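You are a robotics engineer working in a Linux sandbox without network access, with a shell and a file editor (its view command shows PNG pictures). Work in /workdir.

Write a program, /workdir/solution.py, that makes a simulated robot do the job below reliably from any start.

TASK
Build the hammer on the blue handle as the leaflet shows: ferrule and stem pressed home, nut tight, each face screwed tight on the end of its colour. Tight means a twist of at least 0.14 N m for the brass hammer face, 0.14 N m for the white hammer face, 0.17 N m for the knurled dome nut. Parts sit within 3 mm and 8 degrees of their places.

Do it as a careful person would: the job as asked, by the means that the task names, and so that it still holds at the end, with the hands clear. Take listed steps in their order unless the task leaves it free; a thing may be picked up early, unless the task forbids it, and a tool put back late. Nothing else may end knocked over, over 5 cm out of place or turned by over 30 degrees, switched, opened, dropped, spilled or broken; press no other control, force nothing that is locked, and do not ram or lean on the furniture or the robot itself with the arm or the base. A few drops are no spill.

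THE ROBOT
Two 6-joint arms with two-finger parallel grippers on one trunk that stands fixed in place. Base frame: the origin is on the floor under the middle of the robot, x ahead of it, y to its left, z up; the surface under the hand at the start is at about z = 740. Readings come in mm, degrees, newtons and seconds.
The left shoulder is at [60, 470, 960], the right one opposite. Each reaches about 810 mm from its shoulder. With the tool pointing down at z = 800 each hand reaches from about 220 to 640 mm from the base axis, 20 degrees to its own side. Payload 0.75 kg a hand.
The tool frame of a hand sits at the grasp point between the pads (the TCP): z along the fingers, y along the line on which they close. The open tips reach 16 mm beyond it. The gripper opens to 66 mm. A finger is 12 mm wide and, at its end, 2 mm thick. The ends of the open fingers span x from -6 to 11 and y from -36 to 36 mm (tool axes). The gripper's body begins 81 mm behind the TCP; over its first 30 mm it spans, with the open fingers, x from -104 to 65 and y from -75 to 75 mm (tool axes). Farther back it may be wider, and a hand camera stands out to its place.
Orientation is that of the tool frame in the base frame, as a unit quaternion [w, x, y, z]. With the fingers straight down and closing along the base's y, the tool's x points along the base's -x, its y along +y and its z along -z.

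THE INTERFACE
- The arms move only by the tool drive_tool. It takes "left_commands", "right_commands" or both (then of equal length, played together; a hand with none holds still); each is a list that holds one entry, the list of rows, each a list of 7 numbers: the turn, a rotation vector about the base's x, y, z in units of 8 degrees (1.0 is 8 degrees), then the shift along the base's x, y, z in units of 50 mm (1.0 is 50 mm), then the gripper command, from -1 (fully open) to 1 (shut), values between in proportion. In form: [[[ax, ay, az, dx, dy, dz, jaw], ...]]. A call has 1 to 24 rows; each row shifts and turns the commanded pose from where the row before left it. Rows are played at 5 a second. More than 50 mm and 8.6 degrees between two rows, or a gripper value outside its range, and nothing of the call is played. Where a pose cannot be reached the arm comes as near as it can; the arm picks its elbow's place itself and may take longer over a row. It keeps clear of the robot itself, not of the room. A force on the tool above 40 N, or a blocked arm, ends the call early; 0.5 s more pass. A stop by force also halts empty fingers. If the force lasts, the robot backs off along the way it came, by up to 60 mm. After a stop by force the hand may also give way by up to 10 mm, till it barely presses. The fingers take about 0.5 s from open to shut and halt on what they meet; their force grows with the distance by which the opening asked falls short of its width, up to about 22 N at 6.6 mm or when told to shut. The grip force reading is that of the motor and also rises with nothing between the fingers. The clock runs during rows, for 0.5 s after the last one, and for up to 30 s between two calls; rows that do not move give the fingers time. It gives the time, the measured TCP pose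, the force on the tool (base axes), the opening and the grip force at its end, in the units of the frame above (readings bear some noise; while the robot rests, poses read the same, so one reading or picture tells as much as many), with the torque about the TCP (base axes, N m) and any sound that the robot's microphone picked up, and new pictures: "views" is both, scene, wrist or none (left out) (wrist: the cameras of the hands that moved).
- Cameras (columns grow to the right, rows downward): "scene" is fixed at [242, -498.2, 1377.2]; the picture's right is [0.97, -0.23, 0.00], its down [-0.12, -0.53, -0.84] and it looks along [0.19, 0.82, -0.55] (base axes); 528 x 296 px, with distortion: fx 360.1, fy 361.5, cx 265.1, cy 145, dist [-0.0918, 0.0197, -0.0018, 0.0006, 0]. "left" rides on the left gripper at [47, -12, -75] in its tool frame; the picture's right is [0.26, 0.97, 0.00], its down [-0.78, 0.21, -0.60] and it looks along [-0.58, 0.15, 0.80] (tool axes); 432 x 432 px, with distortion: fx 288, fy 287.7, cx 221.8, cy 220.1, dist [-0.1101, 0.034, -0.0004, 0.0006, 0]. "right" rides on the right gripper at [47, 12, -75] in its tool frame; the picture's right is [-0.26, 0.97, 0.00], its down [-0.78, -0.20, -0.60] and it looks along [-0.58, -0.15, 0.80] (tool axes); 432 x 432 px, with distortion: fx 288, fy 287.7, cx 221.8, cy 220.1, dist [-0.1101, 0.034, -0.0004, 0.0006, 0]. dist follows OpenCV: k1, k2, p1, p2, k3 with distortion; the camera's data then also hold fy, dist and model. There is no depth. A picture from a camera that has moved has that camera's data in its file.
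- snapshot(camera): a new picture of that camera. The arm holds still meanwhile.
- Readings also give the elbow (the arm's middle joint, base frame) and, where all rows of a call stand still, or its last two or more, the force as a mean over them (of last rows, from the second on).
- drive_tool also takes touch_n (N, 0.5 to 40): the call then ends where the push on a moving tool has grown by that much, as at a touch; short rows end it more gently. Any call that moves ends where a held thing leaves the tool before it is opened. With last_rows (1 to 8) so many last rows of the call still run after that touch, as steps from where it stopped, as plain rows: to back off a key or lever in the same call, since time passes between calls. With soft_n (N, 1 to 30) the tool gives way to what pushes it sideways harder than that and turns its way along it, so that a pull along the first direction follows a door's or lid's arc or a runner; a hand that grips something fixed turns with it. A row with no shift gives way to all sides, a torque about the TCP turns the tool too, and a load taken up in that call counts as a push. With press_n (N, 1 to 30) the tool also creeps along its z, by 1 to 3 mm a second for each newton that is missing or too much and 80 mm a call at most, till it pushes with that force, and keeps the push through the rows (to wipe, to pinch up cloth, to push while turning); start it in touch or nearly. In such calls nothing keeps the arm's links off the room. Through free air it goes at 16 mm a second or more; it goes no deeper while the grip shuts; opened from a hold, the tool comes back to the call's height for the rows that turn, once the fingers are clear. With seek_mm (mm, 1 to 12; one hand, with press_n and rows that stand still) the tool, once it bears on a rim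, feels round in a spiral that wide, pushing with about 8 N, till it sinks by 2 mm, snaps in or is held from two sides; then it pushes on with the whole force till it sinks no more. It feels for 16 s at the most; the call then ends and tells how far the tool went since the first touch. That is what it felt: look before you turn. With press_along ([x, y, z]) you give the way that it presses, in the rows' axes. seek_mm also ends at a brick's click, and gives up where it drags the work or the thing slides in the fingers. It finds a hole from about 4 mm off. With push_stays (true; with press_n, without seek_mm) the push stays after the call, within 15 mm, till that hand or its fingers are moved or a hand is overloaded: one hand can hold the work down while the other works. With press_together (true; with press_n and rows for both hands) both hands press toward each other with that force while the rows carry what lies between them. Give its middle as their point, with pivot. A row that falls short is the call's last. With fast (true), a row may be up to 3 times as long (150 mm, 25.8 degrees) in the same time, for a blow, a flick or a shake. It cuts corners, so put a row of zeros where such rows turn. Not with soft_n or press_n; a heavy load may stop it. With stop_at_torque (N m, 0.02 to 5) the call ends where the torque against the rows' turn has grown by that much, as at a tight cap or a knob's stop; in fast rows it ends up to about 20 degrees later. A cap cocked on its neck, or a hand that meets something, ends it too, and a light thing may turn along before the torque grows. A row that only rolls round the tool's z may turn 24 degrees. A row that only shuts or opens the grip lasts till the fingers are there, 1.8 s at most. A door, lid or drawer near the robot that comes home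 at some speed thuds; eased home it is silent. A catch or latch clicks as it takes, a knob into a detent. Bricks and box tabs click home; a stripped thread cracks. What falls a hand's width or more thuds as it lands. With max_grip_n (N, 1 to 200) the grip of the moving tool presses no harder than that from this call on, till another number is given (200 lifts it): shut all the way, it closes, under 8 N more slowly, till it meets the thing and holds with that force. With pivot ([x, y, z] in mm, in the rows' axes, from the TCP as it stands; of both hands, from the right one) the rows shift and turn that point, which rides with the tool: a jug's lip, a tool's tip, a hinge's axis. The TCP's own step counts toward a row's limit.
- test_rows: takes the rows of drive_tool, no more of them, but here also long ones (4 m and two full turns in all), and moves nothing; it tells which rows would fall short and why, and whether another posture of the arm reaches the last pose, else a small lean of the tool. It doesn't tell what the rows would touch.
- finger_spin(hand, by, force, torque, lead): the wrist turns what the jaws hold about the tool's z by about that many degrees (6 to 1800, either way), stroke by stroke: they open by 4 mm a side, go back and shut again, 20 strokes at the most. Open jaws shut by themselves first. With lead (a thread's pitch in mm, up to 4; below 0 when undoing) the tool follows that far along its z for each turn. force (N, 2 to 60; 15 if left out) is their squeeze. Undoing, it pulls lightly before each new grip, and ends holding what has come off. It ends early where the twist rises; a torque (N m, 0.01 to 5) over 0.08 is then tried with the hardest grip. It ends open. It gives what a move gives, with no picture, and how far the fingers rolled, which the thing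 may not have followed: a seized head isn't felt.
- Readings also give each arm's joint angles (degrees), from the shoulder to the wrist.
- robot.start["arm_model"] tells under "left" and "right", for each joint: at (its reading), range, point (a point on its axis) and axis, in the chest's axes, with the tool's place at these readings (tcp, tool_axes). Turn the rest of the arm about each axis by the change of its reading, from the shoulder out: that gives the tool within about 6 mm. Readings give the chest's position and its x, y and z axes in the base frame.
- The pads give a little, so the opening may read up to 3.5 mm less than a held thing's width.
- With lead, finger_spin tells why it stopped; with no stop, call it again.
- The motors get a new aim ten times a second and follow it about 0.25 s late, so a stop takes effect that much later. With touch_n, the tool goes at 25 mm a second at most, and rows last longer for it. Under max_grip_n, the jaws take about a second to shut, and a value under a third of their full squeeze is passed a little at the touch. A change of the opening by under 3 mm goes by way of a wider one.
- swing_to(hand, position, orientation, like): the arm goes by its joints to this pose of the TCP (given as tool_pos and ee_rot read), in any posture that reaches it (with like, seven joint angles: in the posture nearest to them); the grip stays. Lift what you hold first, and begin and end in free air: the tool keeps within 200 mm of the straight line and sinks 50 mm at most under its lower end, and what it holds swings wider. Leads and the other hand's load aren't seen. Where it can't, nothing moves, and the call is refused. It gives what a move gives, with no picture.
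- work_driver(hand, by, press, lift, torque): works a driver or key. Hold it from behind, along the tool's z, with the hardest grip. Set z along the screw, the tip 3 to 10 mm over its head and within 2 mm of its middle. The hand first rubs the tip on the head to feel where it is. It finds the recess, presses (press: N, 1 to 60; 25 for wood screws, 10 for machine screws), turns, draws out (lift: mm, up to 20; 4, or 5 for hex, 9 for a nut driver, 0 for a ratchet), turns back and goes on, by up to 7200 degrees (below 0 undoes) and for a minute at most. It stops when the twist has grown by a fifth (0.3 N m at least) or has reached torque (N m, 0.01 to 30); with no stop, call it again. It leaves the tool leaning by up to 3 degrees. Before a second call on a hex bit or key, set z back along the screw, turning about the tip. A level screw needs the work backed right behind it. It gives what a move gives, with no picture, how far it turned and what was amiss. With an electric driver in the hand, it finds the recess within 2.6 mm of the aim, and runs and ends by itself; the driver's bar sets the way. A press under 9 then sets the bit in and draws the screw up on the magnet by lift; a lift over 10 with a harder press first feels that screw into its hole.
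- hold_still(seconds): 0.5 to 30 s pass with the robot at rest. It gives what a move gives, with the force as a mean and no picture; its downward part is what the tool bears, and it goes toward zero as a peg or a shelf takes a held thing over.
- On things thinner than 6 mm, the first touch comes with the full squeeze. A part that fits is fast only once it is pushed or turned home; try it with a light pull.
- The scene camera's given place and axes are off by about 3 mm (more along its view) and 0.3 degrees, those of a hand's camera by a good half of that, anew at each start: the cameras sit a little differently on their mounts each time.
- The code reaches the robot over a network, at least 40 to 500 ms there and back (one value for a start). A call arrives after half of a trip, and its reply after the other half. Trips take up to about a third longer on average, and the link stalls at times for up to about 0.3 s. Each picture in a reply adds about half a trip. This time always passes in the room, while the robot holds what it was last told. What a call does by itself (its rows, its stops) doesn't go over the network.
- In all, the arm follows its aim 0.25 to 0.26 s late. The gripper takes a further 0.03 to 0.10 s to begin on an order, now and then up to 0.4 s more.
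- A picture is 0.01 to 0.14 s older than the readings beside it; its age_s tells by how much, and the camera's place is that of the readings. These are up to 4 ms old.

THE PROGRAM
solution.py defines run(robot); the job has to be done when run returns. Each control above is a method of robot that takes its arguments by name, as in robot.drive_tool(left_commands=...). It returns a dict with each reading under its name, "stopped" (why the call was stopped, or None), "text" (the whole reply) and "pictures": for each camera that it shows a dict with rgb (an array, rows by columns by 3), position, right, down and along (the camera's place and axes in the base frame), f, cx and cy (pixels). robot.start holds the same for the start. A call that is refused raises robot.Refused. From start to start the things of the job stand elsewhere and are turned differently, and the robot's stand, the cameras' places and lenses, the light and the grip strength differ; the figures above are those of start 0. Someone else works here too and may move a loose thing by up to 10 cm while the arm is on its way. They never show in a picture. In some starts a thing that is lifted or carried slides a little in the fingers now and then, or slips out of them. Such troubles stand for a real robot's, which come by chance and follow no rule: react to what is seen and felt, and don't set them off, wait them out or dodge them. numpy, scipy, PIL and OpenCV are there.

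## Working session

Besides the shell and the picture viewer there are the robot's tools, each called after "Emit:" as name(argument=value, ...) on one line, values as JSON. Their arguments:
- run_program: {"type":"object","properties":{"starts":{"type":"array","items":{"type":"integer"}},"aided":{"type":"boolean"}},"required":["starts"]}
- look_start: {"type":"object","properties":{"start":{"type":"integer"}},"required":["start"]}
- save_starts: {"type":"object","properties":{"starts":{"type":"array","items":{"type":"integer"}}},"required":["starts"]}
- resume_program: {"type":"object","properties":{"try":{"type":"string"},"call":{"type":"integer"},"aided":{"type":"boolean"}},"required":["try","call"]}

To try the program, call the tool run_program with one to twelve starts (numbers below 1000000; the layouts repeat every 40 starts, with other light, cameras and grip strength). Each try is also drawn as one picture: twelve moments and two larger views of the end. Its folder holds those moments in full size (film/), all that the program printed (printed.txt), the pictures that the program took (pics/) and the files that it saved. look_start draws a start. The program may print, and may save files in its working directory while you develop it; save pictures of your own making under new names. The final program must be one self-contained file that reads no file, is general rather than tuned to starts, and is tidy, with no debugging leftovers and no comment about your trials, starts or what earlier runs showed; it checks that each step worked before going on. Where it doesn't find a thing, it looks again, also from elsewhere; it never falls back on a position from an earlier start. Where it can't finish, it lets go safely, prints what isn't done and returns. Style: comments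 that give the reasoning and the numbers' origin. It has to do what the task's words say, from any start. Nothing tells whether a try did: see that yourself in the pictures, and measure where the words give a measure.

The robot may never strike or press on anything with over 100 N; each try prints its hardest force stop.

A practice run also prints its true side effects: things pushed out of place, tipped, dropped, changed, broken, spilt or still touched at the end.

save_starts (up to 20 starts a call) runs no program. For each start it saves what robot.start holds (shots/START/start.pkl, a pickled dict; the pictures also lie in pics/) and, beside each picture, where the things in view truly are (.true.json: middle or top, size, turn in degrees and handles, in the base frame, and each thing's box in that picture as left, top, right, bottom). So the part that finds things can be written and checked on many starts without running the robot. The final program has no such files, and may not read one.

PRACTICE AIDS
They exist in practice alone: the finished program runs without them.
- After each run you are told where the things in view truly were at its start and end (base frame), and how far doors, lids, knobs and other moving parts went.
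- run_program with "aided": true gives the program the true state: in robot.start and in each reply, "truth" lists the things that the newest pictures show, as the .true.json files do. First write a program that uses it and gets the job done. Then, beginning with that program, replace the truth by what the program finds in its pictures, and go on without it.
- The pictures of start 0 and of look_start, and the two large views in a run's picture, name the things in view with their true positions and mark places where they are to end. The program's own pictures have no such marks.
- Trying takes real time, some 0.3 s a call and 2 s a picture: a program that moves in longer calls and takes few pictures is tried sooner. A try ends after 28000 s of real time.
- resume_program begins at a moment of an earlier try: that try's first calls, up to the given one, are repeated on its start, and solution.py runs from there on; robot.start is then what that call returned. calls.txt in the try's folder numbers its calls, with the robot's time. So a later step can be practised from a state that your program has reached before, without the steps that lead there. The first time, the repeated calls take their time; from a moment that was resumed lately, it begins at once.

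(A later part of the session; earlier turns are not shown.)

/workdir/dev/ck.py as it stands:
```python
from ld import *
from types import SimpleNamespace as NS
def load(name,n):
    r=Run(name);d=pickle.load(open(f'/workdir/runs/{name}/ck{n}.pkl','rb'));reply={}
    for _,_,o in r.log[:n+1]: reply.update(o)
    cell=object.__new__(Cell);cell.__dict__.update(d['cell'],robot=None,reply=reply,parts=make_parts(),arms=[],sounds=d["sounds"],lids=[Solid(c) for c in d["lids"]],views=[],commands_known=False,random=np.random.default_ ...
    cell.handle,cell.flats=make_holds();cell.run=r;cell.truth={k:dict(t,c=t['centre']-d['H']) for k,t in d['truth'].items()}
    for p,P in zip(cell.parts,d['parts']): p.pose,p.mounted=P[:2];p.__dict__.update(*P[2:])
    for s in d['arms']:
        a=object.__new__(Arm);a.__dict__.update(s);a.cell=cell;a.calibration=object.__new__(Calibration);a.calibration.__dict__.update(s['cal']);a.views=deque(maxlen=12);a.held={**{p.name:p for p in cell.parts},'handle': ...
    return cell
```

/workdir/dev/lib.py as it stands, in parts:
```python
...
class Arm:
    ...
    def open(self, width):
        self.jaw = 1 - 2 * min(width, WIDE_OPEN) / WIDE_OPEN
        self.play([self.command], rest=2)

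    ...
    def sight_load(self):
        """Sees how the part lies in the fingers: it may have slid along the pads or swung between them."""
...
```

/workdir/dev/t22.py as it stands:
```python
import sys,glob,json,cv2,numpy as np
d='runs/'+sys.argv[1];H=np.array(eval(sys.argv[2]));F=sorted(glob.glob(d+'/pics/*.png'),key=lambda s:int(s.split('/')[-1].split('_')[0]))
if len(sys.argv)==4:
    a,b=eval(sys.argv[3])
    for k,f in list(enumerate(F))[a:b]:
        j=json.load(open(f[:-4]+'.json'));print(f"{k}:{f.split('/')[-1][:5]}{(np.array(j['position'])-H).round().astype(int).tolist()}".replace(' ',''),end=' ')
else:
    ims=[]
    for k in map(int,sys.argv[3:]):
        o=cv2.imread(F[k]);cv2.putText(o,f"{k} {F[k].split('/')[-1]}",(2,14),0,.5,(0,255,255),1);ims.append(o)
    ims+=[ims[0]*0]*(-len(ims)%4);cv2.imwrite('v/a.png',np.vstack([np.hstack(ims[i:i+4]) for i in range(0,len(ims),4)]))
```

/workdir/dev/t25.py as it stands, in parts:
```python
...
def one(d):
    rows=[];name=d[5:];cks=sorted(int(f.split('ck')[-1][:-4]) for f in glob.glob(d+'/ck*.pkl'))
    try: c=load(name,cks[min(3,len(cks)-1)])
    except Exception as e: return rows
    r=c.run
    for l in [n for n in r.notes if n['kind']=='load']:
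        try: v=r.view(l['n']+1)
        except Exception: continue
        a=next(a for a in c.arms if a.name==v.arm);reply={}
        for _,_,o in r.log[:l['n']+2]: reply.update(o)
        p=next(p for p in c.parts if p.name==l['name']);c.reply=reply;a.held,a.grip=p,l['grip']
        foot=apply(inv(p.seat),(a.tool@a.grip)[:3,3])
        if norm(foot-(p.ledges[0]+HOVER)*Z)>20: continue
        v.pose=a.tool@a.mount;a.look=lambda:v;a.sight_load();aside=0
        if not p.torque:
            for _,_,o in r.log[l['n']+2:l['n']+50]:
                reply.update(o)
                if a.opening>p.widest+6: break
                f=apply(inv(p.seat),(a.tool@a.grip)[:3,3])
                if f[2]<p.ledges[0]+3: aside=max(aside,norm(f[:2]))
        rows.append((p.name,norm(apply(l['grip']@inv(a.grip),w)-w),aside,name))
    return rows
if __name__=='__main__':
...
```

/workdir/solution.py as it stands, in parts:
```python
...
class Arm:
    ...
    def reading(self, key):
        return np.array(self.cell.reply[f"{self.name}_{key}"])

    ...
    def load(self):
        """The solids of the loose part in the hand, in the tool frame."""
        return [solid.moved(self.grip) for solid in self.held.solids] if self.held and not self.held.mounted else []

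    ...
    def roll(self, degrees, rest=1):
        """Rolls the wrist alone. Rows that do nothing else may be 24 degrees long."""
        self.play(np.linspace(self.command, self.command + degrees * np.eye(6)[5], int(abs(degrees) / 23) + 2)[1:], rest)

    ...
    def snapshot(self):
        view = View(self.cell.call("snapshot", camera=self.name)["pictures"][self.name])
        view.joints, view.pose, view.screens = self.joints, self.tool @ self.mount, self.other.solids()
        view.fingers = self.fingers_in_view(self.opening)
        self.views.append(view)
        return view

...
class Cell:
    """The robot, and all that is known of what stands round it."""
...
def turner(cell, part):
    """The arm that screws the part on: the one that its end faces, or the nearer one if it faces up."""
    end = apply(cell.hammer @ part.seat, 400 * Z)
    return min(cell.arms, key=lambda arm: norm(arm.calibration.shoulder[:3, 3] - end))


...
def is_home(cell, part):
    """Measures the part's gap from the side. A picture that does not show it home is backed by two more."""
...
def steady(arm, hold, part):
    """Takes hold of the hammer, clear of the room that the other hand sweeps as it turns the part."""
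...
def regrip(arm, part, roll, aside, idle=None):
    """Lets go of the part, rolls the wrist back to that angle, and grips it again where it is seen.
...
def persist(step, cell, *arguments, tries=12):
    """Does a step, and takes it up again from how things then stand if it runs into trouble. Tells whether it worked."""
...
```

```bash
cd /workdir; python3 - <<'E'
s=open('dev/t25.py').read()
s=s.replace("                if f[2]<p.ledges[0]+3: aside=max(aside,norm(f[:2]))\n","                if f[2]<p.ledges[0]+3: aside=max(aside,norm(f[:2]))\n                if f[2]<p.ledges[-1]-5: break\n")
s=s.replace("a.sight_load();","")
s+="    print([r for r in rows if r[2]>7])\n"
open('dev/t26.py','w').write(s)
E
timeout 300 python3 dev/t26.py | tail -8
```

```text
stem 37 wrist [0. 0. 0.] 0 aside [2.41 3.53 5.24]
white face 33 wrist [0. 0. 0.] 0 aside [0. 0. 0.]
brass face 69 wrist [0. 0. 0.] 0 aside [0. 0. 0.]
nut 43 wrist [0. 0. 0.] 0 aside [0. 0. 0.]
sleeve 35 wrist [0. 0. 0.] 0 aside [2.07 3.   3.74]
head 37 wrist [0. 0. 0.] 0 aside [  2.38   3.86 132.27]
ferrule 52 wrist [0. 0. 0.] 0 aside [2.64 5.33 6.39]
[('head', np.float64(5.698651437576072e-14), np.float64(132.26980209372226), '054_start30')]
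```

```bash
cd /workdir; cp solution.py dev/final_v3.py
```

```text
(no output)
```

Emit:
run_program(starts=[666441,389704,677565,280714,568858,299054,587199,594856,546244,118465])

```text
start 666441: the program ran to its end; ended at 1737 s after 1300 calls; force stops 0; side effects: none; picture: runs/062_start666441/film.png
truly, at the start (base frame, mm): copper neck sleeve middle [433.0, 133.0, 771.0], turned -164.0 degrees; black hammer head middle [527.0, -80.0, 775.0], turned 101.0 degrees; hammer ferrule middle [539.0, 293.0, 755.0], turned 21.0 degrees; steel hammer stem middle [378.0, 33.0, 806.0], turned 134.0 degrees; knurled dome nut middle [480.0, -188.0, 751.0], turned 31.0 degrees; brass hammer face middle [401.0, -143.0, 763.0], turned -129.0 degrees; white hammer face middle [363.0, -29.0, 763.0], turned 24.0 degrees; drilled hammer handle middle [485.0, 55.0, 833.0], turned -90.0 degrees; orange tin lid middle [400.0, -248.0, 747.0], turned -90.0 degrees; steel holding block middle [485.0, 55.0, 772.0], turned -90.0 degrees; hammer parts board middle [475.0, 55.0, 761.0], turned -90.0 degrees; orange tin lid middle [490.0, -248.0, 747.0], turned -90.0 degrees; small wax tin middle [400.0, -335.0, 758.0], turned -90.0 degrees; small wax tin middle [490.0, -335.0, 758.0], turned -90.0 degrees; polish bottle middle [400.0, -415.0, 783.0], turned -90.0 degrees; yellow duster middle [443.0, 487.0, 761.0], its own corners [[488.0, 379.0, 741.0], [482.0, 458.0, 741.0], [391.0, 576.0, 743.0], [441.0, 396.0, 750.0]], 19% lying open
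truly, at the end (base frame, mm): copper neck sleeve middle [484.0, 56.0, 928.0], turned -147.0 degrees; black hammer head middle [484.0, 55.0, 958.0], turned 87.0 degrees; hammer ferrule middle [485.0, 55.0, 901.0], turned -170.0 degrees; steel hammer stem middle [485.0, 55.0, 929.0], turned 62.0 degrees; knurled dome nut middle [485.0, 55.0, 980.0], turned -104.0 degrees; brass hammer face middle [484.0, 22.0, 958.0], turned 0.0 degrees; white hammer face middle [485.0, 88.0, 958.0], turned 180.0 degrees; polish bottle middle [490.0, -415.0, 783.0], turned -90.0 degrees; polish bottle middle [400.0, -415.0, 783.0], turned -90.0 degrees; small wax tin middle [490.0, -335.0, 758.0], turned -90.0 degrees; small wax tin middle [400.0, -335.0, 758.0], turned -90.0 degrees; yellow duster middle [443.0, 487.0, 761.0], its own corners [[488.0, 379.0, 741.0], [482.0, 458.0, 741.0], [391.0, 576.0, 743.0], [441.0, 396.0, 750.0]], 19% lying open; orange tin lid middle [490.0, -248.0, 747.0], turned -90.0 degrees; orange tin lid middle [400.0, -248.0, 747.0], turned -90.0 degrees; brown polish stand middle [590.0, -356.0, 755.0], turned -90.0 degrees; pink cloth middle [686.0, 434.0, 764.0], its own corners [[691.0, 541.0, 741.0], [680.0, 447.0, 741.0], [624.0, 396.0, 782.0], [670.0, 500.0, 751.0]], 23% lying open
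Trouble: the right hand stopped 5 mm short of the nut
Trouble: the nut is 1.8 mm from its seat and does not feel tight
The hammer is built.

start 389704: the program ran to its end; ended at 1162 s after 727 calls; force stops 0; side effects: none; picture: runs/062_start389704/film.png
truly, at the start (base frame, mm): copper neck sleeve middle [220.0, 262.0, 752.0], turned -108.0 degrees; black hammer head middle [427.0, -80.0, 775.0], turned 111.0 degrees; hammer ferrule middle [475.0, 5.0, 760.0], turned -180.0 degrees; steel hammer stem middle [388.0, 232.0, 806.0], turned 111.0 degrees; knurled dome nut middle [300.0, 89.0, 763.0], turned 73.0 degrees; brass hammer face middle [440.0, 174.0, 763.0], turned 172.0 degrees; white hammer face middle [258.0, 12.0, 763.0], turned 140.0 degrees; drilled hammer handle middle [385.0, 55.0, 833.0], turned -90.0 degrees; steel holding block middle [385.0, 55.0, 772.0], turned -90.0 degrees; hammer parts board middle [375.0, 55.0, 761.0], turned -90.0 degrees; hammer leaflet middle [628.0, 65.0, 875.0], turned -90.0 degrees; orange tin lid middle [390.0, -248.0, 747.0], turned -90.0 degrees; orange tin lid middle [300.0, -248.0, 747.0], turned -90.0 degrees; small wax tin middle [390.0, -335.0, 758.0], turned -90.0 degrees; small wax tin middle [300.0, -335.0, 758.0], turned -90.0 degrees
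truly, at the end (base frame, mm): copper neck sleeve middle [385.0, 56.0, 928.0], turned -152.0 degrees; black hammer head middle [385.0, 56.0, 958.0], turned 91.0 degrees; hammer ferrule middle [385.0, 56.0, 901.0], turned 167.0 degrees; steel hammer stem middle [385.0, 56.0, 929.0], turned 32.0 degrees; knurled dome nut middle [385.0, 56.0, 980.0], turned -108.0 degrees; brass hammer face middle [385.0, 23.0, 958.0], turned 180.0 degrees; white hammer face middle [386.0, 90.0, 958.0], turned 1.0 degrees; polish bottle middle [390.0, -415.0, 783.0], turned -90.0 degrees; small wax tin middle [390.0, -335.0, 758.0], turned -90.0 degrees; brown polish stand middle [490.0, -356.0, 755.0], turned -90.0 degrees; pink cloth middle [586.0, 434.0, 764.0], its own corners [[591.0, 541.0, 741.0], [580.0, 448.0, 741.0], [523.0, 396.0, 782.0], [569.0, 501.0, 751.0]], 23% lying open; yellow duster middle [342.0, 487.0, 761.0], its own corners [[388.0, 379.0, 741.0], [382.0, 458.0, 741.0], [291.0, 576.0, 743.0], [341.0, 396.0, 750.0]], 19% lying open; orange tin lid middle [390.0, -248.0, 747.0], turned -90.0 degrees; orange tin lid middle [300.0, -248.0, 747.0], turned -90.0 degrees; drilled hammer handle middle [385.0, 56.0, 833.0], turned -88.0 degrees; square wooden tray middle [680.0, -355.0, 757.0], turned -90.0 degrees
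The hammer is built.

start 677565: the program ran to its end; ended at 1928 s after 1290 calls; force stops 0; side effects: none; picture: runs/062_start677565/film.png
truly, at the start (base frame, mm): copper neck sleeve middle [416.0, 152.0, 771.0], turned 45.0 degrees; black hammer head middle [477.0, -80.0, 775.0], turned 107.0 degrees; hammer ferrule middle [313.0, -84.0, 760.0], turned 36.0 degrees; steel hammer stem middle [526.0, 42.0, 806.0], turned -83.0 degrees; knurled dome nut middle [351.0, -174.0, 763.0], turned 155.0 degrees; brass hammer face middle [348.0, -8.0, 763.0], turned -144.0 degrees; white hammer face middle [408.0, -51.0, 763.0], turned -88.0 degrees; drilled hammer handle middle [435.0, 55.0, 833.0], turned -90.0 degrees; orange tin lid middle [350.0, -248.0, 747.0], turned -90.0 degrees; steel holding block middle [435.0, 55.0, 772.0], turned -90.0 degrees; orange tin lid middle [440.0, -248.0, 747.0], turned -90.0 degrees; hammer parts board middle [425.0, 55.0, 761.0], turned -90.0 degrees; small wax tin middle [350.0, -335.0, 758.0], turned -90.0 degrees; small wax tin middle [440.0, -335.0, 758.0], turned -90.0 degrees; polish bottle middle [350.0, -415.0, 783.0], turned -90.0 degrees; polish bottle middle [440.0, -415.0, 783.0], turned -90.0 degrees
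truly, at the end (base frame, mm): copper neck sleeve middle [434.0, 56.0, 928.0], turned 114.0 degrees; black hammer head middle [434.0, 57.0, 958.0], turned 88.0 degrees; hammer ferrule middle [434.0, 56.0, 901.0], turned 60.0 degrees; steel hammer stem middle [434.0, 56.0, 929.0], turned -111.0 degrees; knurled dome nut middle [434.0, 56.0, 980.0], turned -26.0 degrees; brass hammer face middle [434.0, 23.0, 958.0], turned 0.0 degrees; white hammer face middle [434.0, 90.0, 958.0], turned -180.0 degrees; polish bottle middle [440.0, -415.0, 783.0], turned -90.0 degrees; polish bottle middle [350.0, -415.0, 783.0], turned -90.0 degrees; small wax tin middle [440.0, -335.0, 758.0], turned -90.0 degrees; yellow duster middle [393.0, 487.0, 761.0], its own corners [[438.0, 379.0, 741.0], [432.0, 458.0, 741.0], [341.0, 576.0, 743.0], [391.0, 396.0, 750.0]], 19% lying open; brown polish stand middle [540.0, -356.0, 755.0], turned -90.0 degrees; small wax tin middle [350.0, -335.0, 758.0], turned -90.0 degrees; orange tin lid middle [440.0, -248.0, 747.0], turned -90.0 degrees; pink cloth middle [636.0, 434.0, 764.0], its own corners [[641.0, 541.0, 741.0], [630.0, 447.0, 741.0], [574.0, 396.0, 782.0], [620.0, 500.0, 751.0]], 23% lying open; orange tin lid middle [350.0, -248.0, 747.0], turned -90.0 degrees
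Trouble: the nut is 0.2 mm from its seat and does not feel tight
The hammer is built.

start 280714: the program ran to its end; ended at 1174 s after 748 calls; force stops 0; side effects: none; picture: runs/062_start280714/film.png
truly, at the start (base frame, mm): copper neck sleeve middle [521.0, 162.0, 771.0], turned 94.0 degrees; black hammer head middle [477.0, -80.0, 775.0], turned 115.0 degrees; steel hammer stem middle [521.0, 226.0, 806.0], turned -26.0 degrees; knurled dome nut middle [481.0, -189.0, 751.0], turned 144.0 degrees; brass hammer face middle [411.0, 166.0, 763.0], turned -132.0 degrees; white hammer face middle [318.0, -224.0, 754.0], turned -160.0 degrees; drilled hammer handle middle [435.0, 55.0, 833.0], turned -90.0 degrees; steel holding block middle [435.0, 55.0, 772.0], turned -90.0 degrees; hammer parts board middle [425.0, 55.0, 761.0], turned -90.0 degrees; orange tin lid middle [351.0, -249.0, 747.0], turned -90.0 degrees; orange tin lid middle [440.0, -248.0, 747.0], turned -90.0 degrees; small wax tin middle [350.0, -335.0, 758.0], turned -90.0 degrees; small wax tin middle [440.0, -335.0, 758.0], turned -90.0 degrees; polish bottle middle [350.0, -415.0, 783.0], turned -90.0 degrees
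truly, at the end (base frame, mm): copper neck sleeve middle [434.0, 56.0, 928.0], turned 92.0 degrees; black hammer head middle [434.0, 56.0, 958.0], turned 96.0 degrees; hammer ferrule middle [434.0, 56.0, 901.0], turned 137.0 degrees; steel hammer stem middle [434.0, 56.0, 929.0], turned -44.0 degrees; knurled dome nut middle [434.0, 56.0, 980.0], turned 36.0 degrees; brass hammer face middle [434.0, 22.0, 958.0], turned 0.0 degrees; white hammer face middle [433.0, 89.0, 958.0], turned -180.0 degrees; polish bottle middle [440.0, -415.0, 783.0], turned -90.0 degrees; polish bottle middle [350.0, -415.0, 783.0], turned -90.0 degrees; small wax tin middle [440.0, -335.0, 758.0], turned -90.0 degrees; brown polish stand middle [540.0, -356.0, 755.0], turned -90.0 degrees; small wax tin middle [350.0, -335.0, 758.0], turned -90.0 degrees; yellow duster middle [393.0, 487.0, 761.0], its own corners [[438.0, 379.0, 741.0], [432.0, 458.0, 741.0], [341.0, 576.0, 743.0], [391.0, 396.0, 750.0]], 19% lying open; orange tin lid middle [440.0, -248.0, 747.0], turned -90.0 degrees; orange tin lid middle [351.0, -249.0, 747.0], turned -90.0 degrees; pink cloth middle [636.0, 434.0, 764.0], its own corners [[641.0, 541.0, 741.0], [630.0, 447.0, 741.0], [574.0, 396.0, 782.0], [620.0, 500.0, 751.0]], 23% lying open
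The hammer is built.

start 568858: the program ran to its end; ended at 1369 s after 791 calls; force stops 0; side effects: none; picture: runs/062_start568858/film.png
truly, at the start (base frame, mm): copper neck sleeve middle [517.0, -134.0, 771.0], turned -91.0 degrees; black hammer head middle [477.0, -80.0, 775.0], turned 106.0 degrees; hammer ferrule middle [362.0, 306.0, 748.0], turned -78.0 degrees; steel hammer stem middle [601.0, 63.0, 777.0], turned -112.0 degrees; knurled dome nut middle [310.0, 58.0, 763.0], turned -165.0 degrees; brass hammer face middle [386.0, -28.0, 763.0], turned -9.0 degrees; white hammer face middle [345.0, -155.0, 763.0], turned -4.0 degrees; drilled hammer handle middle [435.0, 55.0, 833.0], turned -90.0 degrees; steel holding block middle [435.0, 55.0, 772.0], turned -90.0 degrees; hammer parts board middle [425.0, 55.0, 761.0], turned -90.0 degrees; orange tin lid middle [350.0, -248.0, 747.0], turned -90.0 degrees; orange tin lid middle [440.0, -248.0, 747.0], turned -90.0 degrees; small wax tin middle [350.0, -335.0, 758.0], turned -90.0 degrees; small wax tin middle [440.0, -335.0, 758.0], turned -90.0 degrees; polish bottle middle [350.0, -415.0, 783.0], turned -90.0 degrees; polish bottle middle [440.0, -415.0, 783.0], turned -90.0 degrees
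truly, at the end (base frame, mm): copper neck sleeve middle [433.0, 54.0, 928.0], turned -106.0 degrees; black hammer head middle [433.0, 54.0, 958.0], turned 96.0 degrees; hammer ferrule middle [434.0, 55.0, 901.0], turned 152.0 degrees; steel hammer stem middle [434.0, 55.0, 929.0], turned -81.0 degrees; knurled dome nut middle [434.0, 54.0, 980.0], turned -27.0 degrees; brass hammer face middle [433.0, 21.0, 958.0], turned -180.0 degrees; white hammer face middle [433.0, 88.0, 958.0], turned 0.0 degrees; polish bottle middle [440.0, -415.0, 783.0], turned -90.0 degrees; polish bottle middle [350.0, -415.0, 783.0], turned -90.0 degrees; small wax tin middle [440.0, -335.0, 758.0], turned -90.0 degrees; brown polish stand middle [540.0, -356.0, 755.0], turned -90.0 degrees; small wax tin middle [350.0, -335.0, 758.0], turned -90.0 degrees; yellow duster middle [393.0, 487.0, 761.0], its own corners [[438.0, 379.0, 741.0], [432.0, 458.0, 741.0], [341.0, 576.0, 743.0], [391.0, 396.0, 750.0]], 19% lying open; orange tin lid middle [440.0, -248.0, 747.0], turned -90.0 degrees; orange tin lid middle [350.0, -248.0, 747.0], turned -90.0 degrees; pink cloth middle [636.0, 434.0, 764.0], its own corners [[641.0, 541.0, 741.0], [630.0, 447.0, 741.0], [574.0, 396.0, 782.0], [620.0, 500.0, 751.0]], 23% lying open
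The hammer is built.

start 299054: the program ran to its end; ended at 1598 s after 965 calls; force stops 0; side effects: none; picture: runs/062_start299054/film.png
truly, at the start (base frame, mm): copper neck sleeve middle [390.0, 262.0, 771.0], turned -96.0 degrees; black hammer head middle [527.0, -80.0, 775.0], turned 101.0 degrees; hammer ferrule middle [481.0, 307.0, 748.0], turned -41.0 degrees; steel hammer stem middle [470.0, 196.0, 806.0], turned 99.0 degrees; knurled dome nut middle [398.0, 15.0, 763.0], turned -17.0 degrees; brass hammer face middle [360.0, 86.0, 763.0], turned 119.0 degrees; white hammer face middle [377.0, -129.0, 763.0], turned -64.0 degrees; drilled hammer handle middle [485.0, 55.0, 833.0], turned -90.0 degrees; steel holding block middle [485.0, 55.0, 772.0], turned -90.0 degrees; orange tin lid middle [400.0, -248.0, 747.0], turned -90.0 degrees; hammer parts board middle [475.0, 55.0, 761.0], turned -90.0 degrees; orange tin lid middle [490.0, -248.0, 747.0], turned -90.0 degrees; small wax tin middle [400.0, -335.0, 758.0], turned -90.0 degrees
truly, at the end (base frame, mm): copper neck sleeve middle [483.0, 55.0, 928.0], turned 145.0 degrees; black hammer head middle [484.0, 54.0, 958.0], turned 94.0 degrees; hammer ferrule middle [484.0, 55.0, 901.0], turned -179.0 degrees; steel hammer stem middle [484.0, 55.0, 929.0], turned 12.0 degrees; knurled dome nut middle [484.0, 55.0, 980.0], turned -73.0 degrees; brass hammer face middle [483.0, 21.0, 958.0], turned 179.0 degrees; white hammer face middle [484.0, 87.0, 958.0], turned -1.0 degrees; polish bottle middle [490.0, -415.0, 783.0], turned -90.0 degrees; small wax tin middle [490.0, -335.0, 758.0], turned -90.0 degrees; yellow duster middle [443.0, 487.0, 761.0],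 its own corners [[488.0, 379.0, 741.0], [482.0, 458.0, 741.0], [391.0, 576.0, 743.0], [441.0, 396.0, 750.0]], 19% lying open; orange tin lid middle [490.0, -248.0, 747.0], turned -90.0 degrees; orange tin lid middle [400.0, -248.0, 747.0], turned -90.0 degrees; brown polish stand middle [590.0, -356.0, 755.0], turned -90.0 degrees; pink cloth middle [686.0, 434.0, 764.0], its own corners [[691.0, 541.0, 741.0], [680.0, 447.0, 741.0], [624.0, 396.0, 782.0], [670.0, 500.0, 751.0]], 23% lying open; drilled hammer handle middle [484.0, 55.0, 833.0], turned -94.0 degrees
Trouble: the left hand shut to 0 mm on the nut
The hammer is built.

start 587199: the program ran to its end; ended at 1118 s after 724 calls; force stops 0; side effects: none; picture: runs/062_start587199/film.png
truly, at the start (base frame, mm): copper neck sleeve middle [463.0, 297.0, 771.0], turned 35.0 degrees; black hammer head middle [527.0, -30.0, 775.0], turned 104.0 degrees; hammer ferrule middle [479.0, 236.0, 760.0], turned 175.0 degrees; steel hammer stem middle [385.0, 133.0, 806.0], turned -47.0 degrees; knurled dome nut middle [424.0, 20.0, 763.0], turned 163.0 degrees; brass hammer face middle [356.0, -175.0, 755.0], turned -121.0 degrees; white hammer face middle [358.0, -52.0, 763.0], turned 10.0 degrees; drilled hammer handle middle [485.0, 105.0, 833.0], turned -90.0 degrees; orange tin lid middle [384.0, -203.0, 747.0], turned -71.0 degrees; steel holding block middle [485.0, 105.0, 772.0], turned -90.0 degrees; hammer parts board middle [475.0, 105.0, 761.0], turned -90.0 degrees; orange tin lid middle [490.0, -198.0, 747.0], turned -90.0 degrees; small wax tin middle [400.0, -285.0, 758.0], turned -90.0 degrees; small wax tin middle [490.0, -285.0, 758.0], turned -90.0 degrees
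truly, at the end (base frame, mm): copper neck sleeve middle [484.0, 104.0, 928.0], turned -149.0 degrees; black hammer head middle [484.0, 104.0, 958.0], turned 98.0 degrees; hammer ferrule middle [484.0, 105.0, 901.0], turned 151.0 degrees; steel hammer stem middle [484.0, 105.0, 929.0], turned 55.0 degrees; knurled dome nut middle [484.0, 105.0, 980.0], turned 39.0 degrees; brass hammer face middle [484.0, 71.0, 958.0], turned 179.0 degrees; white hammer face middle [485.0, 137.0, 958.0], turned 179.0 degrees; polish bottle middle [490.0, -365.0, 783.0], turned -90.0 degrees; polish bottle middle [400.0, -365.0, 783.0], turned -90.0 degrees; small wax tin middle [490.0, -285.0, 758.0], turned -90.0 degrees; small wax tin middle [400.0, -285.0, 758.0], turned -90.0 degrees; drilled hammer handle middle [484.0, 105.0, 833.0], turned -84.0 degrees; brown polish stand middle [590.0, -306.0, 755.0], turned -90.0 degrees; yellow duster middle [442.0, 537.0, 761.0], its own corners [[488.0, 429.0, 741.0], [482.0, 508.0, 741.0], [391.0, 626.0, 743.0], [441.0, 446.0, 750.0]], 19% lying open; orange tin lid middle [490.0, -198.0, 747.0], turned -90.0 degrees; orange tin lid middle [384.0, -203.0, 747.0], turned -72.0 degrees
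The hammer is built.

start 594856: the program ran to its end; ended at 1996 s after 1039 calls; force stops 0; side effects: none; picture: runs/062_start594856/film.png
truly, at the start (base frame, mm): copper neck sleeve middle [389.0, 20.0, 771.0], turned -71.0 degrees; black hammer head middle [527.0, -80.0, 775.0], turned 106.0 degrees; hammer ferrule middle [365.0, 223.0, 760.0], turned -17.0 degrees; steel hammer stem middle [572.0, 136.0, 806.0], turned 95.0 degrees; knurled dome nut middle [413.0, -202.0, 749.0], turned 86.0 degrees; brass hammer face middle [372.0, 140.0, 763.0], turned -106.0 degrees; white hammer face middle [564.0, -209.0, 749.0], turned 131.0 degrees; drilled hammer handle middle [485.0, 55.0, 833.0], turned -90.0 degrees; steel holding block middle [485.0, 55.0, 772.0], turned -90.0 degrees; hammer parts board middle [475.0, 55.0, 761.0], turned -90.0 degrees; orange tin lid middle [368.0, -244.0, 747.0], turned -94.0 degrees; small wax tin middle [400.0, -335.0, 758.0], turned -90.0 degrees; hammer leaflet middle [723.0, 45.0, 875.0], turned -91.0 degrees; orange tin lid middle [490.0, -248.0, 747.0], turned -90.0 degrees; polish bottle middle [400.0, -415.0, 783.0], turned -90.0 degrees
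truly, at the end (base frame, mm): copper neck sleeve middle [484.0, 55.0, 928.0], turned -158.0 degrees; black hammer head middle [483.0, 54.0, 958.0], turned 79.0 degrees; hammer ferrule middle [484.0, 55.0, 901.0], turned -169.0 degrees; steel hammer stem middle [484.0, 55.0, 929.0], turned 44.0 degrees; knurled dome nut middle [484.0, 55.0, 980.0], turned 153.0 degrees; brass hammer face middle [483.0, 21.0, 958.0], turned -1.0 degrees; white hammer face middle [484.0, 87.0, 958.0], turned -1.0 degrees; polish bottle middle [490.0, -415.0, 783.0], turned -90.0 degrees; polish bottle middle [400.0, -415.0, 783.0], turned -90.0 degrees; small wax tin middle [490.0, -335.0, 758.0], turned -90.0 degrees; small wax tin middle [400.0, -335.0, 758.0], turned -90.0 degrees; yellow duster middle [443.0, 487.0, 761.0], its own corners [[488.0, 379.0, 741.0], [482.0, 458.0, 741.0], [391.0, 576.0, 743.0], [441.0, 396.0, 750.0]], 19% lying open; orange tin lid middle [490.0, -248.0, 747.0], turned -90.0 degrees; brown polish stand middle [590.0, -356.0, 755.0], turned -90.0 degrees; orange tin lid middle [368.0, -244.0, 747.0], turned -94.0 degrees; pink cloth middle [686.0, 434.0, 764.0], its own corners [[691.0, 541.0, 741.0], [680.0, 447.0, 741.0], [624.0, 396.0, 782.0], [670.0, 500.0, 751.0]], 23% lying open
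The hammer is built.

start 546244: the program ran to its end; ended at 1324 s after 731 calls; force stops 0; side effects: none; picture: runs/062_start546244/film.png
truly, at the start (base frame, mm): copper neck sleeve middle [362.0, -99.0, 771.0], turned -94.0 degrees; black hammer head middle [427.0, -80.0, 775.0], turned 111.0 degrees; hammer ferrule middle [364.0, 242.0, 760.0], turned -102.0 degrees; steel hammer stem middle [461.0, 299.0, 794.0], turned -35.0 degrees; knurled dome nut middle [463.0, 62.0, 763.0], turned 70.0 degrees; brass hammer face middle [451.0, -149.0, 763.0], turned -32.0 degrees; white hammer face middle [274.0, 117.0, 763.0], turned -107.0 degrees; drilled hammer handle middle [385.0, 55.0, 833.0], turned -90.0 degrees; steel holding block middle [385.0, 55.0, 772.0], turned -90.0 degrees; hammer parts board middle [375.0, 55.0, 761.0], turned -90.0 degrees; yellow duster middle [343.0, 487.0, 761.0], its own corners [[388.0, 379.0, 741.0], [382.0, 458.0, 741.0], [291.0, 576.0, 743.0], [341.0, 396.0, 750.0]], 19% lying open; orange tin lid middle [300.0, -248.0, 747.0], turned -90.0 degrees; orange tin lid middle [390.0, -248.0, 747.0], turned -90.0 degrees; pink cloth middle [586.0, 434.0, 764.0], its own corners [[591.0, 541.0, 741.0], [580.0, 447.0, 741.0], [524.0, 396.0, 782.0], [570.0, 500.0, 751.0]], 23% lying open; hammer leaflet middle [649.0, 58.0, 875.0], turned -88.0 degrees; small wax tin middle [300.0, -335.0, 758.0], turned -90.0 degrees
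truly, at the end (base frame, mm): copper neck sleeve middle [384.0, 54.0, 928.0], turned -41.0 degrees; black hammer head middle [384.0, 54.0, 958.0], turned 93.0 degrees; hammer ferrule middle [384.0, 55.0, 901.0], turned -132.0 degrees; steel hammer stem middle [384.0, 55.0, 929.0], turned -119.0 degrees; knurled dome nut middle [384.0, 55.0, 980.0], turned 70.0 degrees; brass hammer face middle [383.0, 21.0, 958.0], turned -1.0 degrees; white hammer face middle [384.0, 87.0, 958.0], turned 179.0 degrees; brown polish stand middle [490.0, -356.0, 755.0], turned -90.0 degrees; pink cloth middle [586.0, 434.0, 764.0], its own corners [[591.0, 541.0, 741.0], [580.0, 447.0, 741.0], [524.0, 396.0, 782.0], [570.0, 500.0, 751.0]], 23% lying open; yellow duster middle [343.0, 487.0, 761.0], its own corners [[388.0, 379.0, 741.0], [382.0, 458.0, 741.0], [291.0, 576.0, 743.0], [341.0, 396.0, 750.0]], 19% lying open; orange tin lid middle [390.0, -248.0, 747.0], turned -90.0 degrees; orange tin lid middle [300.0, -248.0, 747.0], turned -90.0 degrees; drilled hammer handle middle [384.0, 55.0, 833.0], turned -92.0 degrees; square wooden tray middle [680.0, -355.0, 757.0], turned -90.0 degrees
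The hammer is built.

start 118465: the program ran to its end; ended at 2057 s after 1111 calls; force stops 0; side effects: none; picture: runs/062_start118465/film.png
truly, at the start (base frame, mm): copper neck sleeve middle [441.0, -162.0, 771.0], turned 3.0 degrees; black hammer head middle [527.0, -80.0, 775.0], turned 101.0 degrees; hammer ferrule middle [483.0, 320.0, 746.0], turned 14.0 degrees; steel hammer stem middle [401.0, 43.0, 806.0], turned -4.0 degrees; knurled dome nut middle [313.0, 124.0, 749.0], turned -101.0 degrees; brass hammer face middle [382.0, -70.0, 763.0], turned -112.0 degrees; white hammer face middle [354.0, -19.0, 763.0], turned -84.0 degrees; drilled hammer handle middle [485.0, 55.0, 833.0], turned -90.0 degrees; steel holding block middle [485.0, 55.0, 772.0], turned -90.0 degrees; orange tin lid middle [400.0, -248.0, 747.0], turned -90.0 degrees; hammer parts board middle [475.0, 55.0, 761.0], turned -90.0 degrees; orange tin lid middle [490.0, -248.0, 747.0], turned -90.0 degrees; small wax tin middle [400.0, -335.0, 758.0], turned -90.0 degrees; small wax tin middle [490.0, -335.0, 758.0], turned -90.0 degrees; polish bottle middle [400.0, -415.0, 783.0], turned -90.0 degrees; yellow duster middle [443.0, 487.0, 761.0], its own corners [[488.0, 379.0, 741.0], [482.0, 458.0, 741.0], [391.0, 576.0, 743.0], [441.0, 396.0, 750.0]], 19% lying open
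truly, at the end (base frame, mm): copper neck sleeve middle [484.0, 55.0, 928.0], turned -43.0 degrees; black hammer head middle [483.0, 55.0, 958.0], turned 88.0 degrees; hammer ferrule middle [484.0, 55.0, 901.0], turned -157.0 degrees; steel hammer stem middle [484.0, 55.0, 929.0], turned -7.0 degrees; knurled dome nut middle [484.0, 55.0, 980.0], turned 2.0 degrees; brass hammer face middle [483.0, 22.0, 958.0], turned -1.0 degrees; white hammer face middle [484.0, 88.0, 958.0], turned 179.0 degrees; polish bottle middle [490.0, -415.0, 783.0], turned -90.0 degrees; polish bottle middle [400.0, -415.0, 783.0], turned -90.0 degrees; small wax tin middle [490.0, -335.0, 758.0], turned -90.0 degrees; small wax tin middle [400.0, -335.0, 758.0], turned -90.0 degrees; yellow duster middle [443.0, 487.0, 761.0], its own corners [[488.0, 379.0, 741.0], [482.0, 458.0, 741.0], [391.0, 576.0, 743.0], [441.0, 396.0, 750.0]], 19% lying open; orange tin lid middle [490.0, -248.0, 747.0], turned -90.0 degrees; orange tin lid middle [400.0, -248.0, 747.0], turned -90.0 degrees; brown polish stand middle [590.0, -356.0, 755.0], turned -90.0 degrees; pink cloth middle [686.0, 434.0, 764.0], its own corners [[691.0, 541.0, 741.0], [680.0, 447.0, 741.0], [624.0, 396.0, 782.0], [670.0, 500.0, 751.0]], 23% lying open
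Trouble: the ferrule does not snap, so it is turned over
The hammer is built.
```

```bash
cd /workdir; python3 dev/t22.py 062_start677565 "(435,55,754)" "(50,140)"; echo; ls dev/x*.py | tail -3; cat dev/x18.py 2>/dev/null
```

```text
50:240_l[-60,-52,141] 51:250_l[-56,-52,141] 52:257_r[35,-165,271] 53:261_r[-6,-130,201] 54:267_l[19,-19,352] 55:268_l[19,-19,352] 56:286_l[28,-32,330] 57:300_l[27,-32,326] 58:306_l[27,-32,324] 59:319_l[27,-31,322] 60:329_l[27,-33,327] 61:338_l[-52,6,324] 62:350_l[-51,4,323] 63:368_l[-51,4,328] 64:381_l[-50,4,321] 65:395_l[-53,5,330] 66:410_l[-51,4,324] 67:424_l[-47,2,324] 68:438_l[-48,2,321] 69:453_l[-50,3,327] 70:471_r[-1,-166,247] 71:480_l[-56,4,352] 72:485_l[-44,18,325] 73:510_l[-46,17,321] 74:530_l[-46,7,321] 75:550_l[-46,8,322] 76:578_l[-44,6,321] 77:594_l[-48,10,324] 78:616_l[-48,10,322] 79:633_l[-46,9,319] 80:654_l[-49,11,328] 81:671_l[-48,10,320] 82:688_l[-47,11,320] 83:710_l[-48,12,321] 84:732_l[-46,9,320] 85:754_l[-48,12,321] 86:782_l[-146,-75,224] 87:786_l[-156,-70,240] 88:791_r[9,-132,199] 89:800_l[-57,6,349] 90:802_l[-50,4,325] 91:811_l[-49,5,321] 92:825_r[-4,-163,248] 93:835_l[-52,7,348] 94:840_l[-49,14,320] 95:861_l[-51,14,322] 96:884_l[-51,4,317] 97:910_l[-51,5,317] 98:924_l[-50,5,318] 99:944_l[-51,6,319] 100:971_l[-51,6,313] 101:988_l[-48,3,313] 102:1010_[-49,5,310] 103:1032_[-169,12,223] 104:1036_[-119,-102,133] 105:1046_[-114,-107,136] 106:1052_[22,148,296] 107:1060_[1,-151,156] 108:1061_[1,-151,156] 109:1080_[-2,-123,160] 110:1111_[-1,-129,158] 111:1137_[7,-125,159] 112:1156_[8,-126,160] 113:1176_[8,-130,155] 114:1200_[-69,-59,363] 115:1203_[-7,-73,136] 116:1211_[-10,-70,138] 117:1213_[-32,-83,174] 118:1217_[-36,125,68] 119:1226_[-28,85,74] 120:1231_[16,-136,294] 121:1238_[48,160,178] 122:1239_[48,160,178] 123:1256_[49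,136,174] 124:1284_[51,135,175] 125:1310_[43,135,166] 126:1332_[41,135,164] 127:1351_[66,46,371] 
dev/x9.py
dev/xc.py
dev/xs.py
def main(robot):
    global CELL
    CELL=cell=restore(robot)
    for a in cell.arms: a.snapshot()
    cell.relax()
    for p in [cell.parts[k] for k in (6,5,4)]:
        arm=turner(cell,p)
        steady(arm.other,cell.flats,p)
        regrip(arm,p,60,2.0)
        arm.open(p.width+14);idle=[]
        for _ in range(6): arm.roll(-3,rest=1);idle.append(arm.resistance)
        arm.open(0);T=[];Yw=[]
        try:
            for _ in range(40): arm.roll(-3,rest=1);T.append(np.median(idle[2:])-arm.resistance)
        except Trouble as t: print(t)
        print(p.name,'idle',np.round(idle,2),'undo',' '.join('%d'%round(100*t) for t in T))
        arm.release();cell.park(arm);cell.park(arm.other)
```

```bash
cd /workdir; rm -f v/*; cat > dev/t27.py <<'E'
import sys,glob,cv2,numpy as np
F=sorted(glob.glob('runs/'+sys.argv[1]+'/pics/*.png'),key=lambda s:int(s.split('/')[-1].split('_')[0]));ims=[]
for k in eval(sys.argv[2]):
    o=cv2.imread(F[k])[60:260,130:330];o=(255*(cv2.resize(o,(280,280),interpolation=cv2.INTER_CUBIC)/255.)**.7).astype(np.uint8);cv2.putText(o,f"{k}",(2,14),0,.5,(0,255,255),1);ims.append(o)
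ims+=[ims[0]*0]*(-len(ims)%6);cv2.imwrite('v/a.png',np.vstack([np.hstack(ims[i:i+6]) for i in range(0,len(ims),6)]))
E
python3 dev/t27.py 062_start677565 "[68,69]+list(range(72,86))+[90,91,94,96,98,100,101,102]"
```

```text
(no output)
```

View /workdir/v/a.png

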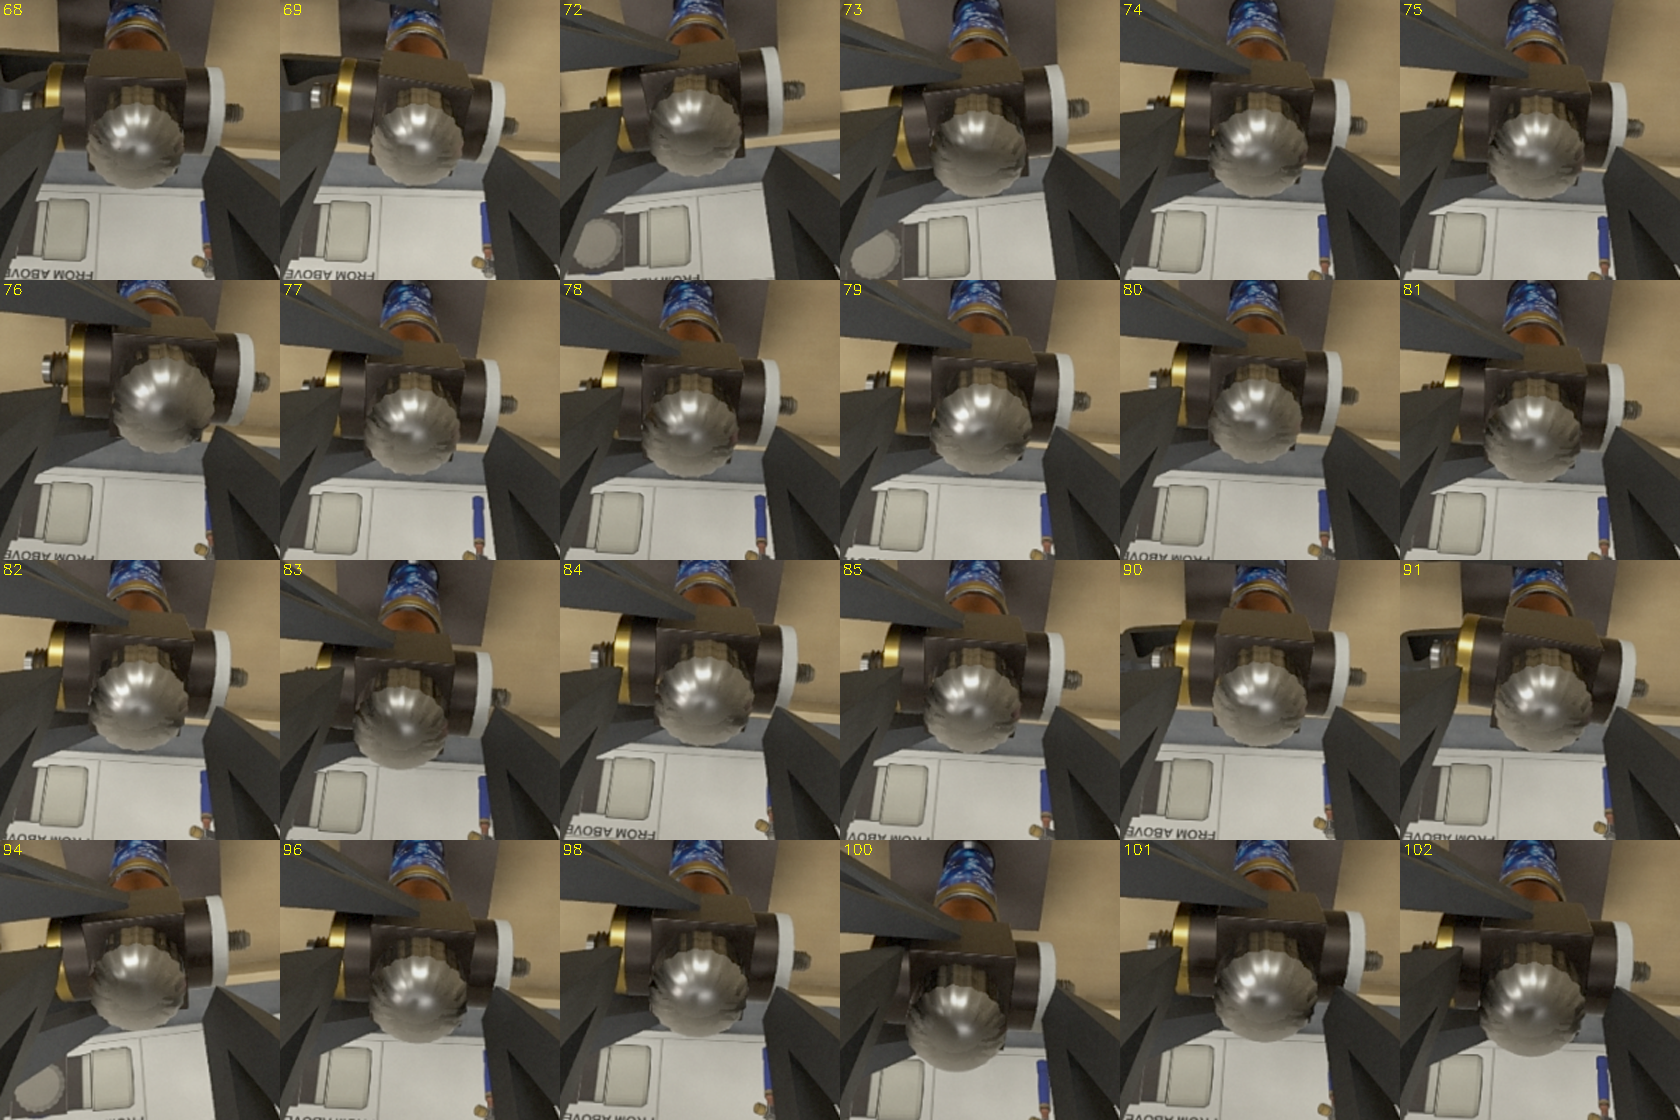

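```bash
cd /workdir; grep snapshot runs/062_start677565/calls.txt | sed -n 100,102p; python3 - <<'E'
import pickle
s=pickle.load(open('/workdir/shots/5/start.pkl','rb'))
model={k:{'point':[list(map(float,p)) for p in s['arm_model'][k]['point']]} for k in('left','right')}
src=open('/workdir/dev/final_v3.py').read()+f'''

def run(robot):
    from types import SimpleNamespace
    start = {{"arm_model": {model}, "chest position": {list(map(float,s["chest position"]))}, **robot.start, **robot.hold_still(seconds=0.5)}}
    start["pictures"] = {{c: robot.snapshot(camera=c)["pictures"][c] for c in ("scene", "left", "right")}}
    cell = Cell(SimpleNamespace(start=start, Refused=robot.Refused, drive_tool=robot.drive_tool, swing_to=robot.swing_to, snapshot=robot.snapshot))
    for p in cell.parts[:5]:
        p.mounted = True
    persist(survey, cell, tries=2)
    p = cell.parts[4]
    print(is_home(cell, p), p.gap)
    arm = turner(cell, p)
    steady(arm.other, cell.flats, p)
    def yaw():
        try:
            T = {{t["name"]: t for t in cell.reply["truth"]}}
            key = next(k for k in T["knurled dome nut"] if k in ("yaw", "turn", "turned"))
            return "%.0f" % T["knurled dome nut"][key] + ("/%.0f" % T["steel hammer stem"][key] if "steel hammer stem" in T else "")
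        except Exception as e:
            return "?"
    for _ in range(3):
        regrip(arm, p, 40, 2.0)
        arm.open(p.width + 14); idle = []
        for _ in range(5):
            arm.roll(-3, rest=1); idle.append(arm.resistance)
        arm.open(0); T = [yaw()]
        try:
            for k in range(18):
                arm.roll(-3, rest=1); T.append("%d" % round(100 * (np.median(idle[2:]) - arm.resistance)))
                if k % 3 == 2:
                    arm.snapshot(); T.append("(" + yaw() + ")")
        except Trouble as t:
            print(t)
        print("idle", np.round(idle, 2), "grip", arm.reading("grasp_force"), "undo", " ".join(T))
'''
open('/workdir/solution.py','w').write(src)
E
python3 -c "import solution"; python3 -c "
import json,glob;t=json.load(open(sorted(glob.glob('/workdir/shots/5/**/*scene*.true.json',recursive=True))[0]));print(str(t)[:400])"
```

```text
952 1431.2 s snapshot
974 1466.7 s snapshot
978 1478.5 s snapshot
{'time_s': 0.0, 'things': [{'name': 'copper neck sleeve', 'centre': [416.0, 152.0, 771.0], 'size': [22.0, 22.0, 34.0], 'yaw': 45.0, 'tilt': 0, 'foot_top_z': [754.0, 788.0], 'box': [210, 221, 220, 235]}, {'name': 'black hammer head', 'centre': [477.0, -80.0, 775.0], 'size': [26.0, 28.0, 64.0], 'yaw': 107.0, 'tilt': 90, 'foot_top_z': [762.0, 788.0], 'box': [226, 143, 241, 161]}, {'name': 'hammer fer
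```

Emit:
resume_program(try="062_start677565", call=974, aided=true)

```text
start 677565: the program ran to its end; ended at 1782 s after 187 calls; force stops 0; side effects: hammer head is still touched; hammer nut is still touched; picture: runs/063_start677565/film.png
truly, at the start (base frame, mm): copper neck sleeve middle [416.0, 152.0, 771.0], turned 45.0 degrees; black hammer head middle [477.0, -80.0, 775.0], turned 107.0 degrees; hammer ferrule middle [313.0, -84.0, 760.0], turned 36.0 degrees; steel hammer stem middle [526.0, 42.0, 806.0], turned -83.0 degrees; knurled dome nut middle [351.0, -174.0, 763.0], turned 155.0 degrees; brass hammer face middle [348.0, -8.0, 763.0], turned -144.0 degrees; white hammer face middle [408.0, -51.0, 763.0], turned -88.0 degrees; drilled hammer handle middle [435.0, 55.0, 833.0], turned -90.0 degrees; orange tin lid middle [350.0, -248.0, 747.0], turned -90.0 degrees; steel holding block middle [435.0, 55.0, 772.0], turned -90.0 degrees; orange tin lid middle [440.0, -248.0, 747.0], turned -90.0 degrees; hammer parts board middle [425.0, 55.0, 761.0], turned -90.0 degrees; small wax tin middle [350.0, -335.0, 758.0], turned -90.0 degrees; small wax tin middle [440.0, -335.0, 758.0], turned -90.0 degrees; polish bottle middle [350.0, -415.0, 783.0], turned -90.0 degrees; polish bottle middle [440.0, -415.0, 783.0], turned -90.0 degrees
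truly, at the end (base frame, mm): copper neck sleeve middle [432.0, 57.0, 928.0], turned 117.0 degrees; black hammer head middle [432.0, 58.0, 958.0], turned -56.0 degrees; hammer ferrule middle [433.0, 57.0, 901.0], turned 66.0 degrees; steel hammer stem middle [433.0, 58.0, 929.0], turned -105.0 degrees; knurled dome nut middle [432.0, 58.0, 980.0], turned 79.0 degrees; brass hammer face middle [369.0, -54.0, 763.0], turned -134.0 degrees; white hammer face middle [408.0, -51.0, 763.0], turned -88.0 degrees; drilled hammer handle middle [433.0, 57.0, 834.0], turned -104.0 degrees; steel holding block middle [434.0, 57.0, 772.0], turned -90.0 degrees; hammer parts board middle [425.0, 55.0, 761.0], turned -90.0 degrees; hammer leaflet middle [699.0, 34.0, 875.0], turned -89.0 degrees; orange tin lid middle [350.0, -248.0, 747.0], turned -90.0 degrees; small wax tin middle [440.0, -335.0, 758.0], turned -90.0 degrees
True 0.152907070900568
idle [-0.12 -0.1  -0.12 -0.11 -0.09] grip 22.7 undo -26/-110 9 17 21 (-24/-110) 17 13 15 (-22/-109) 9 4 6 (-22/-109) 5 13 13 (-22/-109) 19 17 20 (-16/-108) 17 14 17 (-7/-108)
idle [-0.11 -0.07 -0.1  -0.05 -0.08] grip 22.2 undo -5/-107 17 14 13 (-4/-107) 6 7 -1 (-4/-107) 12 11 17 (-3/-107) 16 16 15 (6/-107) 14 15 13 (15/-106) 11 14 6 (24/-106)
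idle [-0.07 -0.06 -0.1  -0.15 -0.1 ] grip 21.7 undo 23/-107 14 10 10 (32/-106) 7 10 5 (41/-106) 7 3 -4 (50/-106) 0 2 -3 (59/-106) 4 -3 -1 (69/-105) -1 -7 -5 (79/-105)
```

```bash
cd /workdir; cp dev/final_v3.py solution.py; cmp solution.py runs/062_start118465/solution.py && echo "identical to the tested program"; python3 -c "import solution; print(solution.run)"; grep -c "^def run" solution.py; grep -nE "# DEV|truth|pickle|dbg\(|[^.a-z_]open\(['\"]" solution.py; grep -n "print(" solution.py
```

```text
identical to the tested program
<function run at 0x7f45c5a879c0>
2
2273:            print(f"Trouble: {trouble}")
2298:    print(f"Not done: {', '.join(part.name for part in undone)}." if undone else "The hammer is built.")
```

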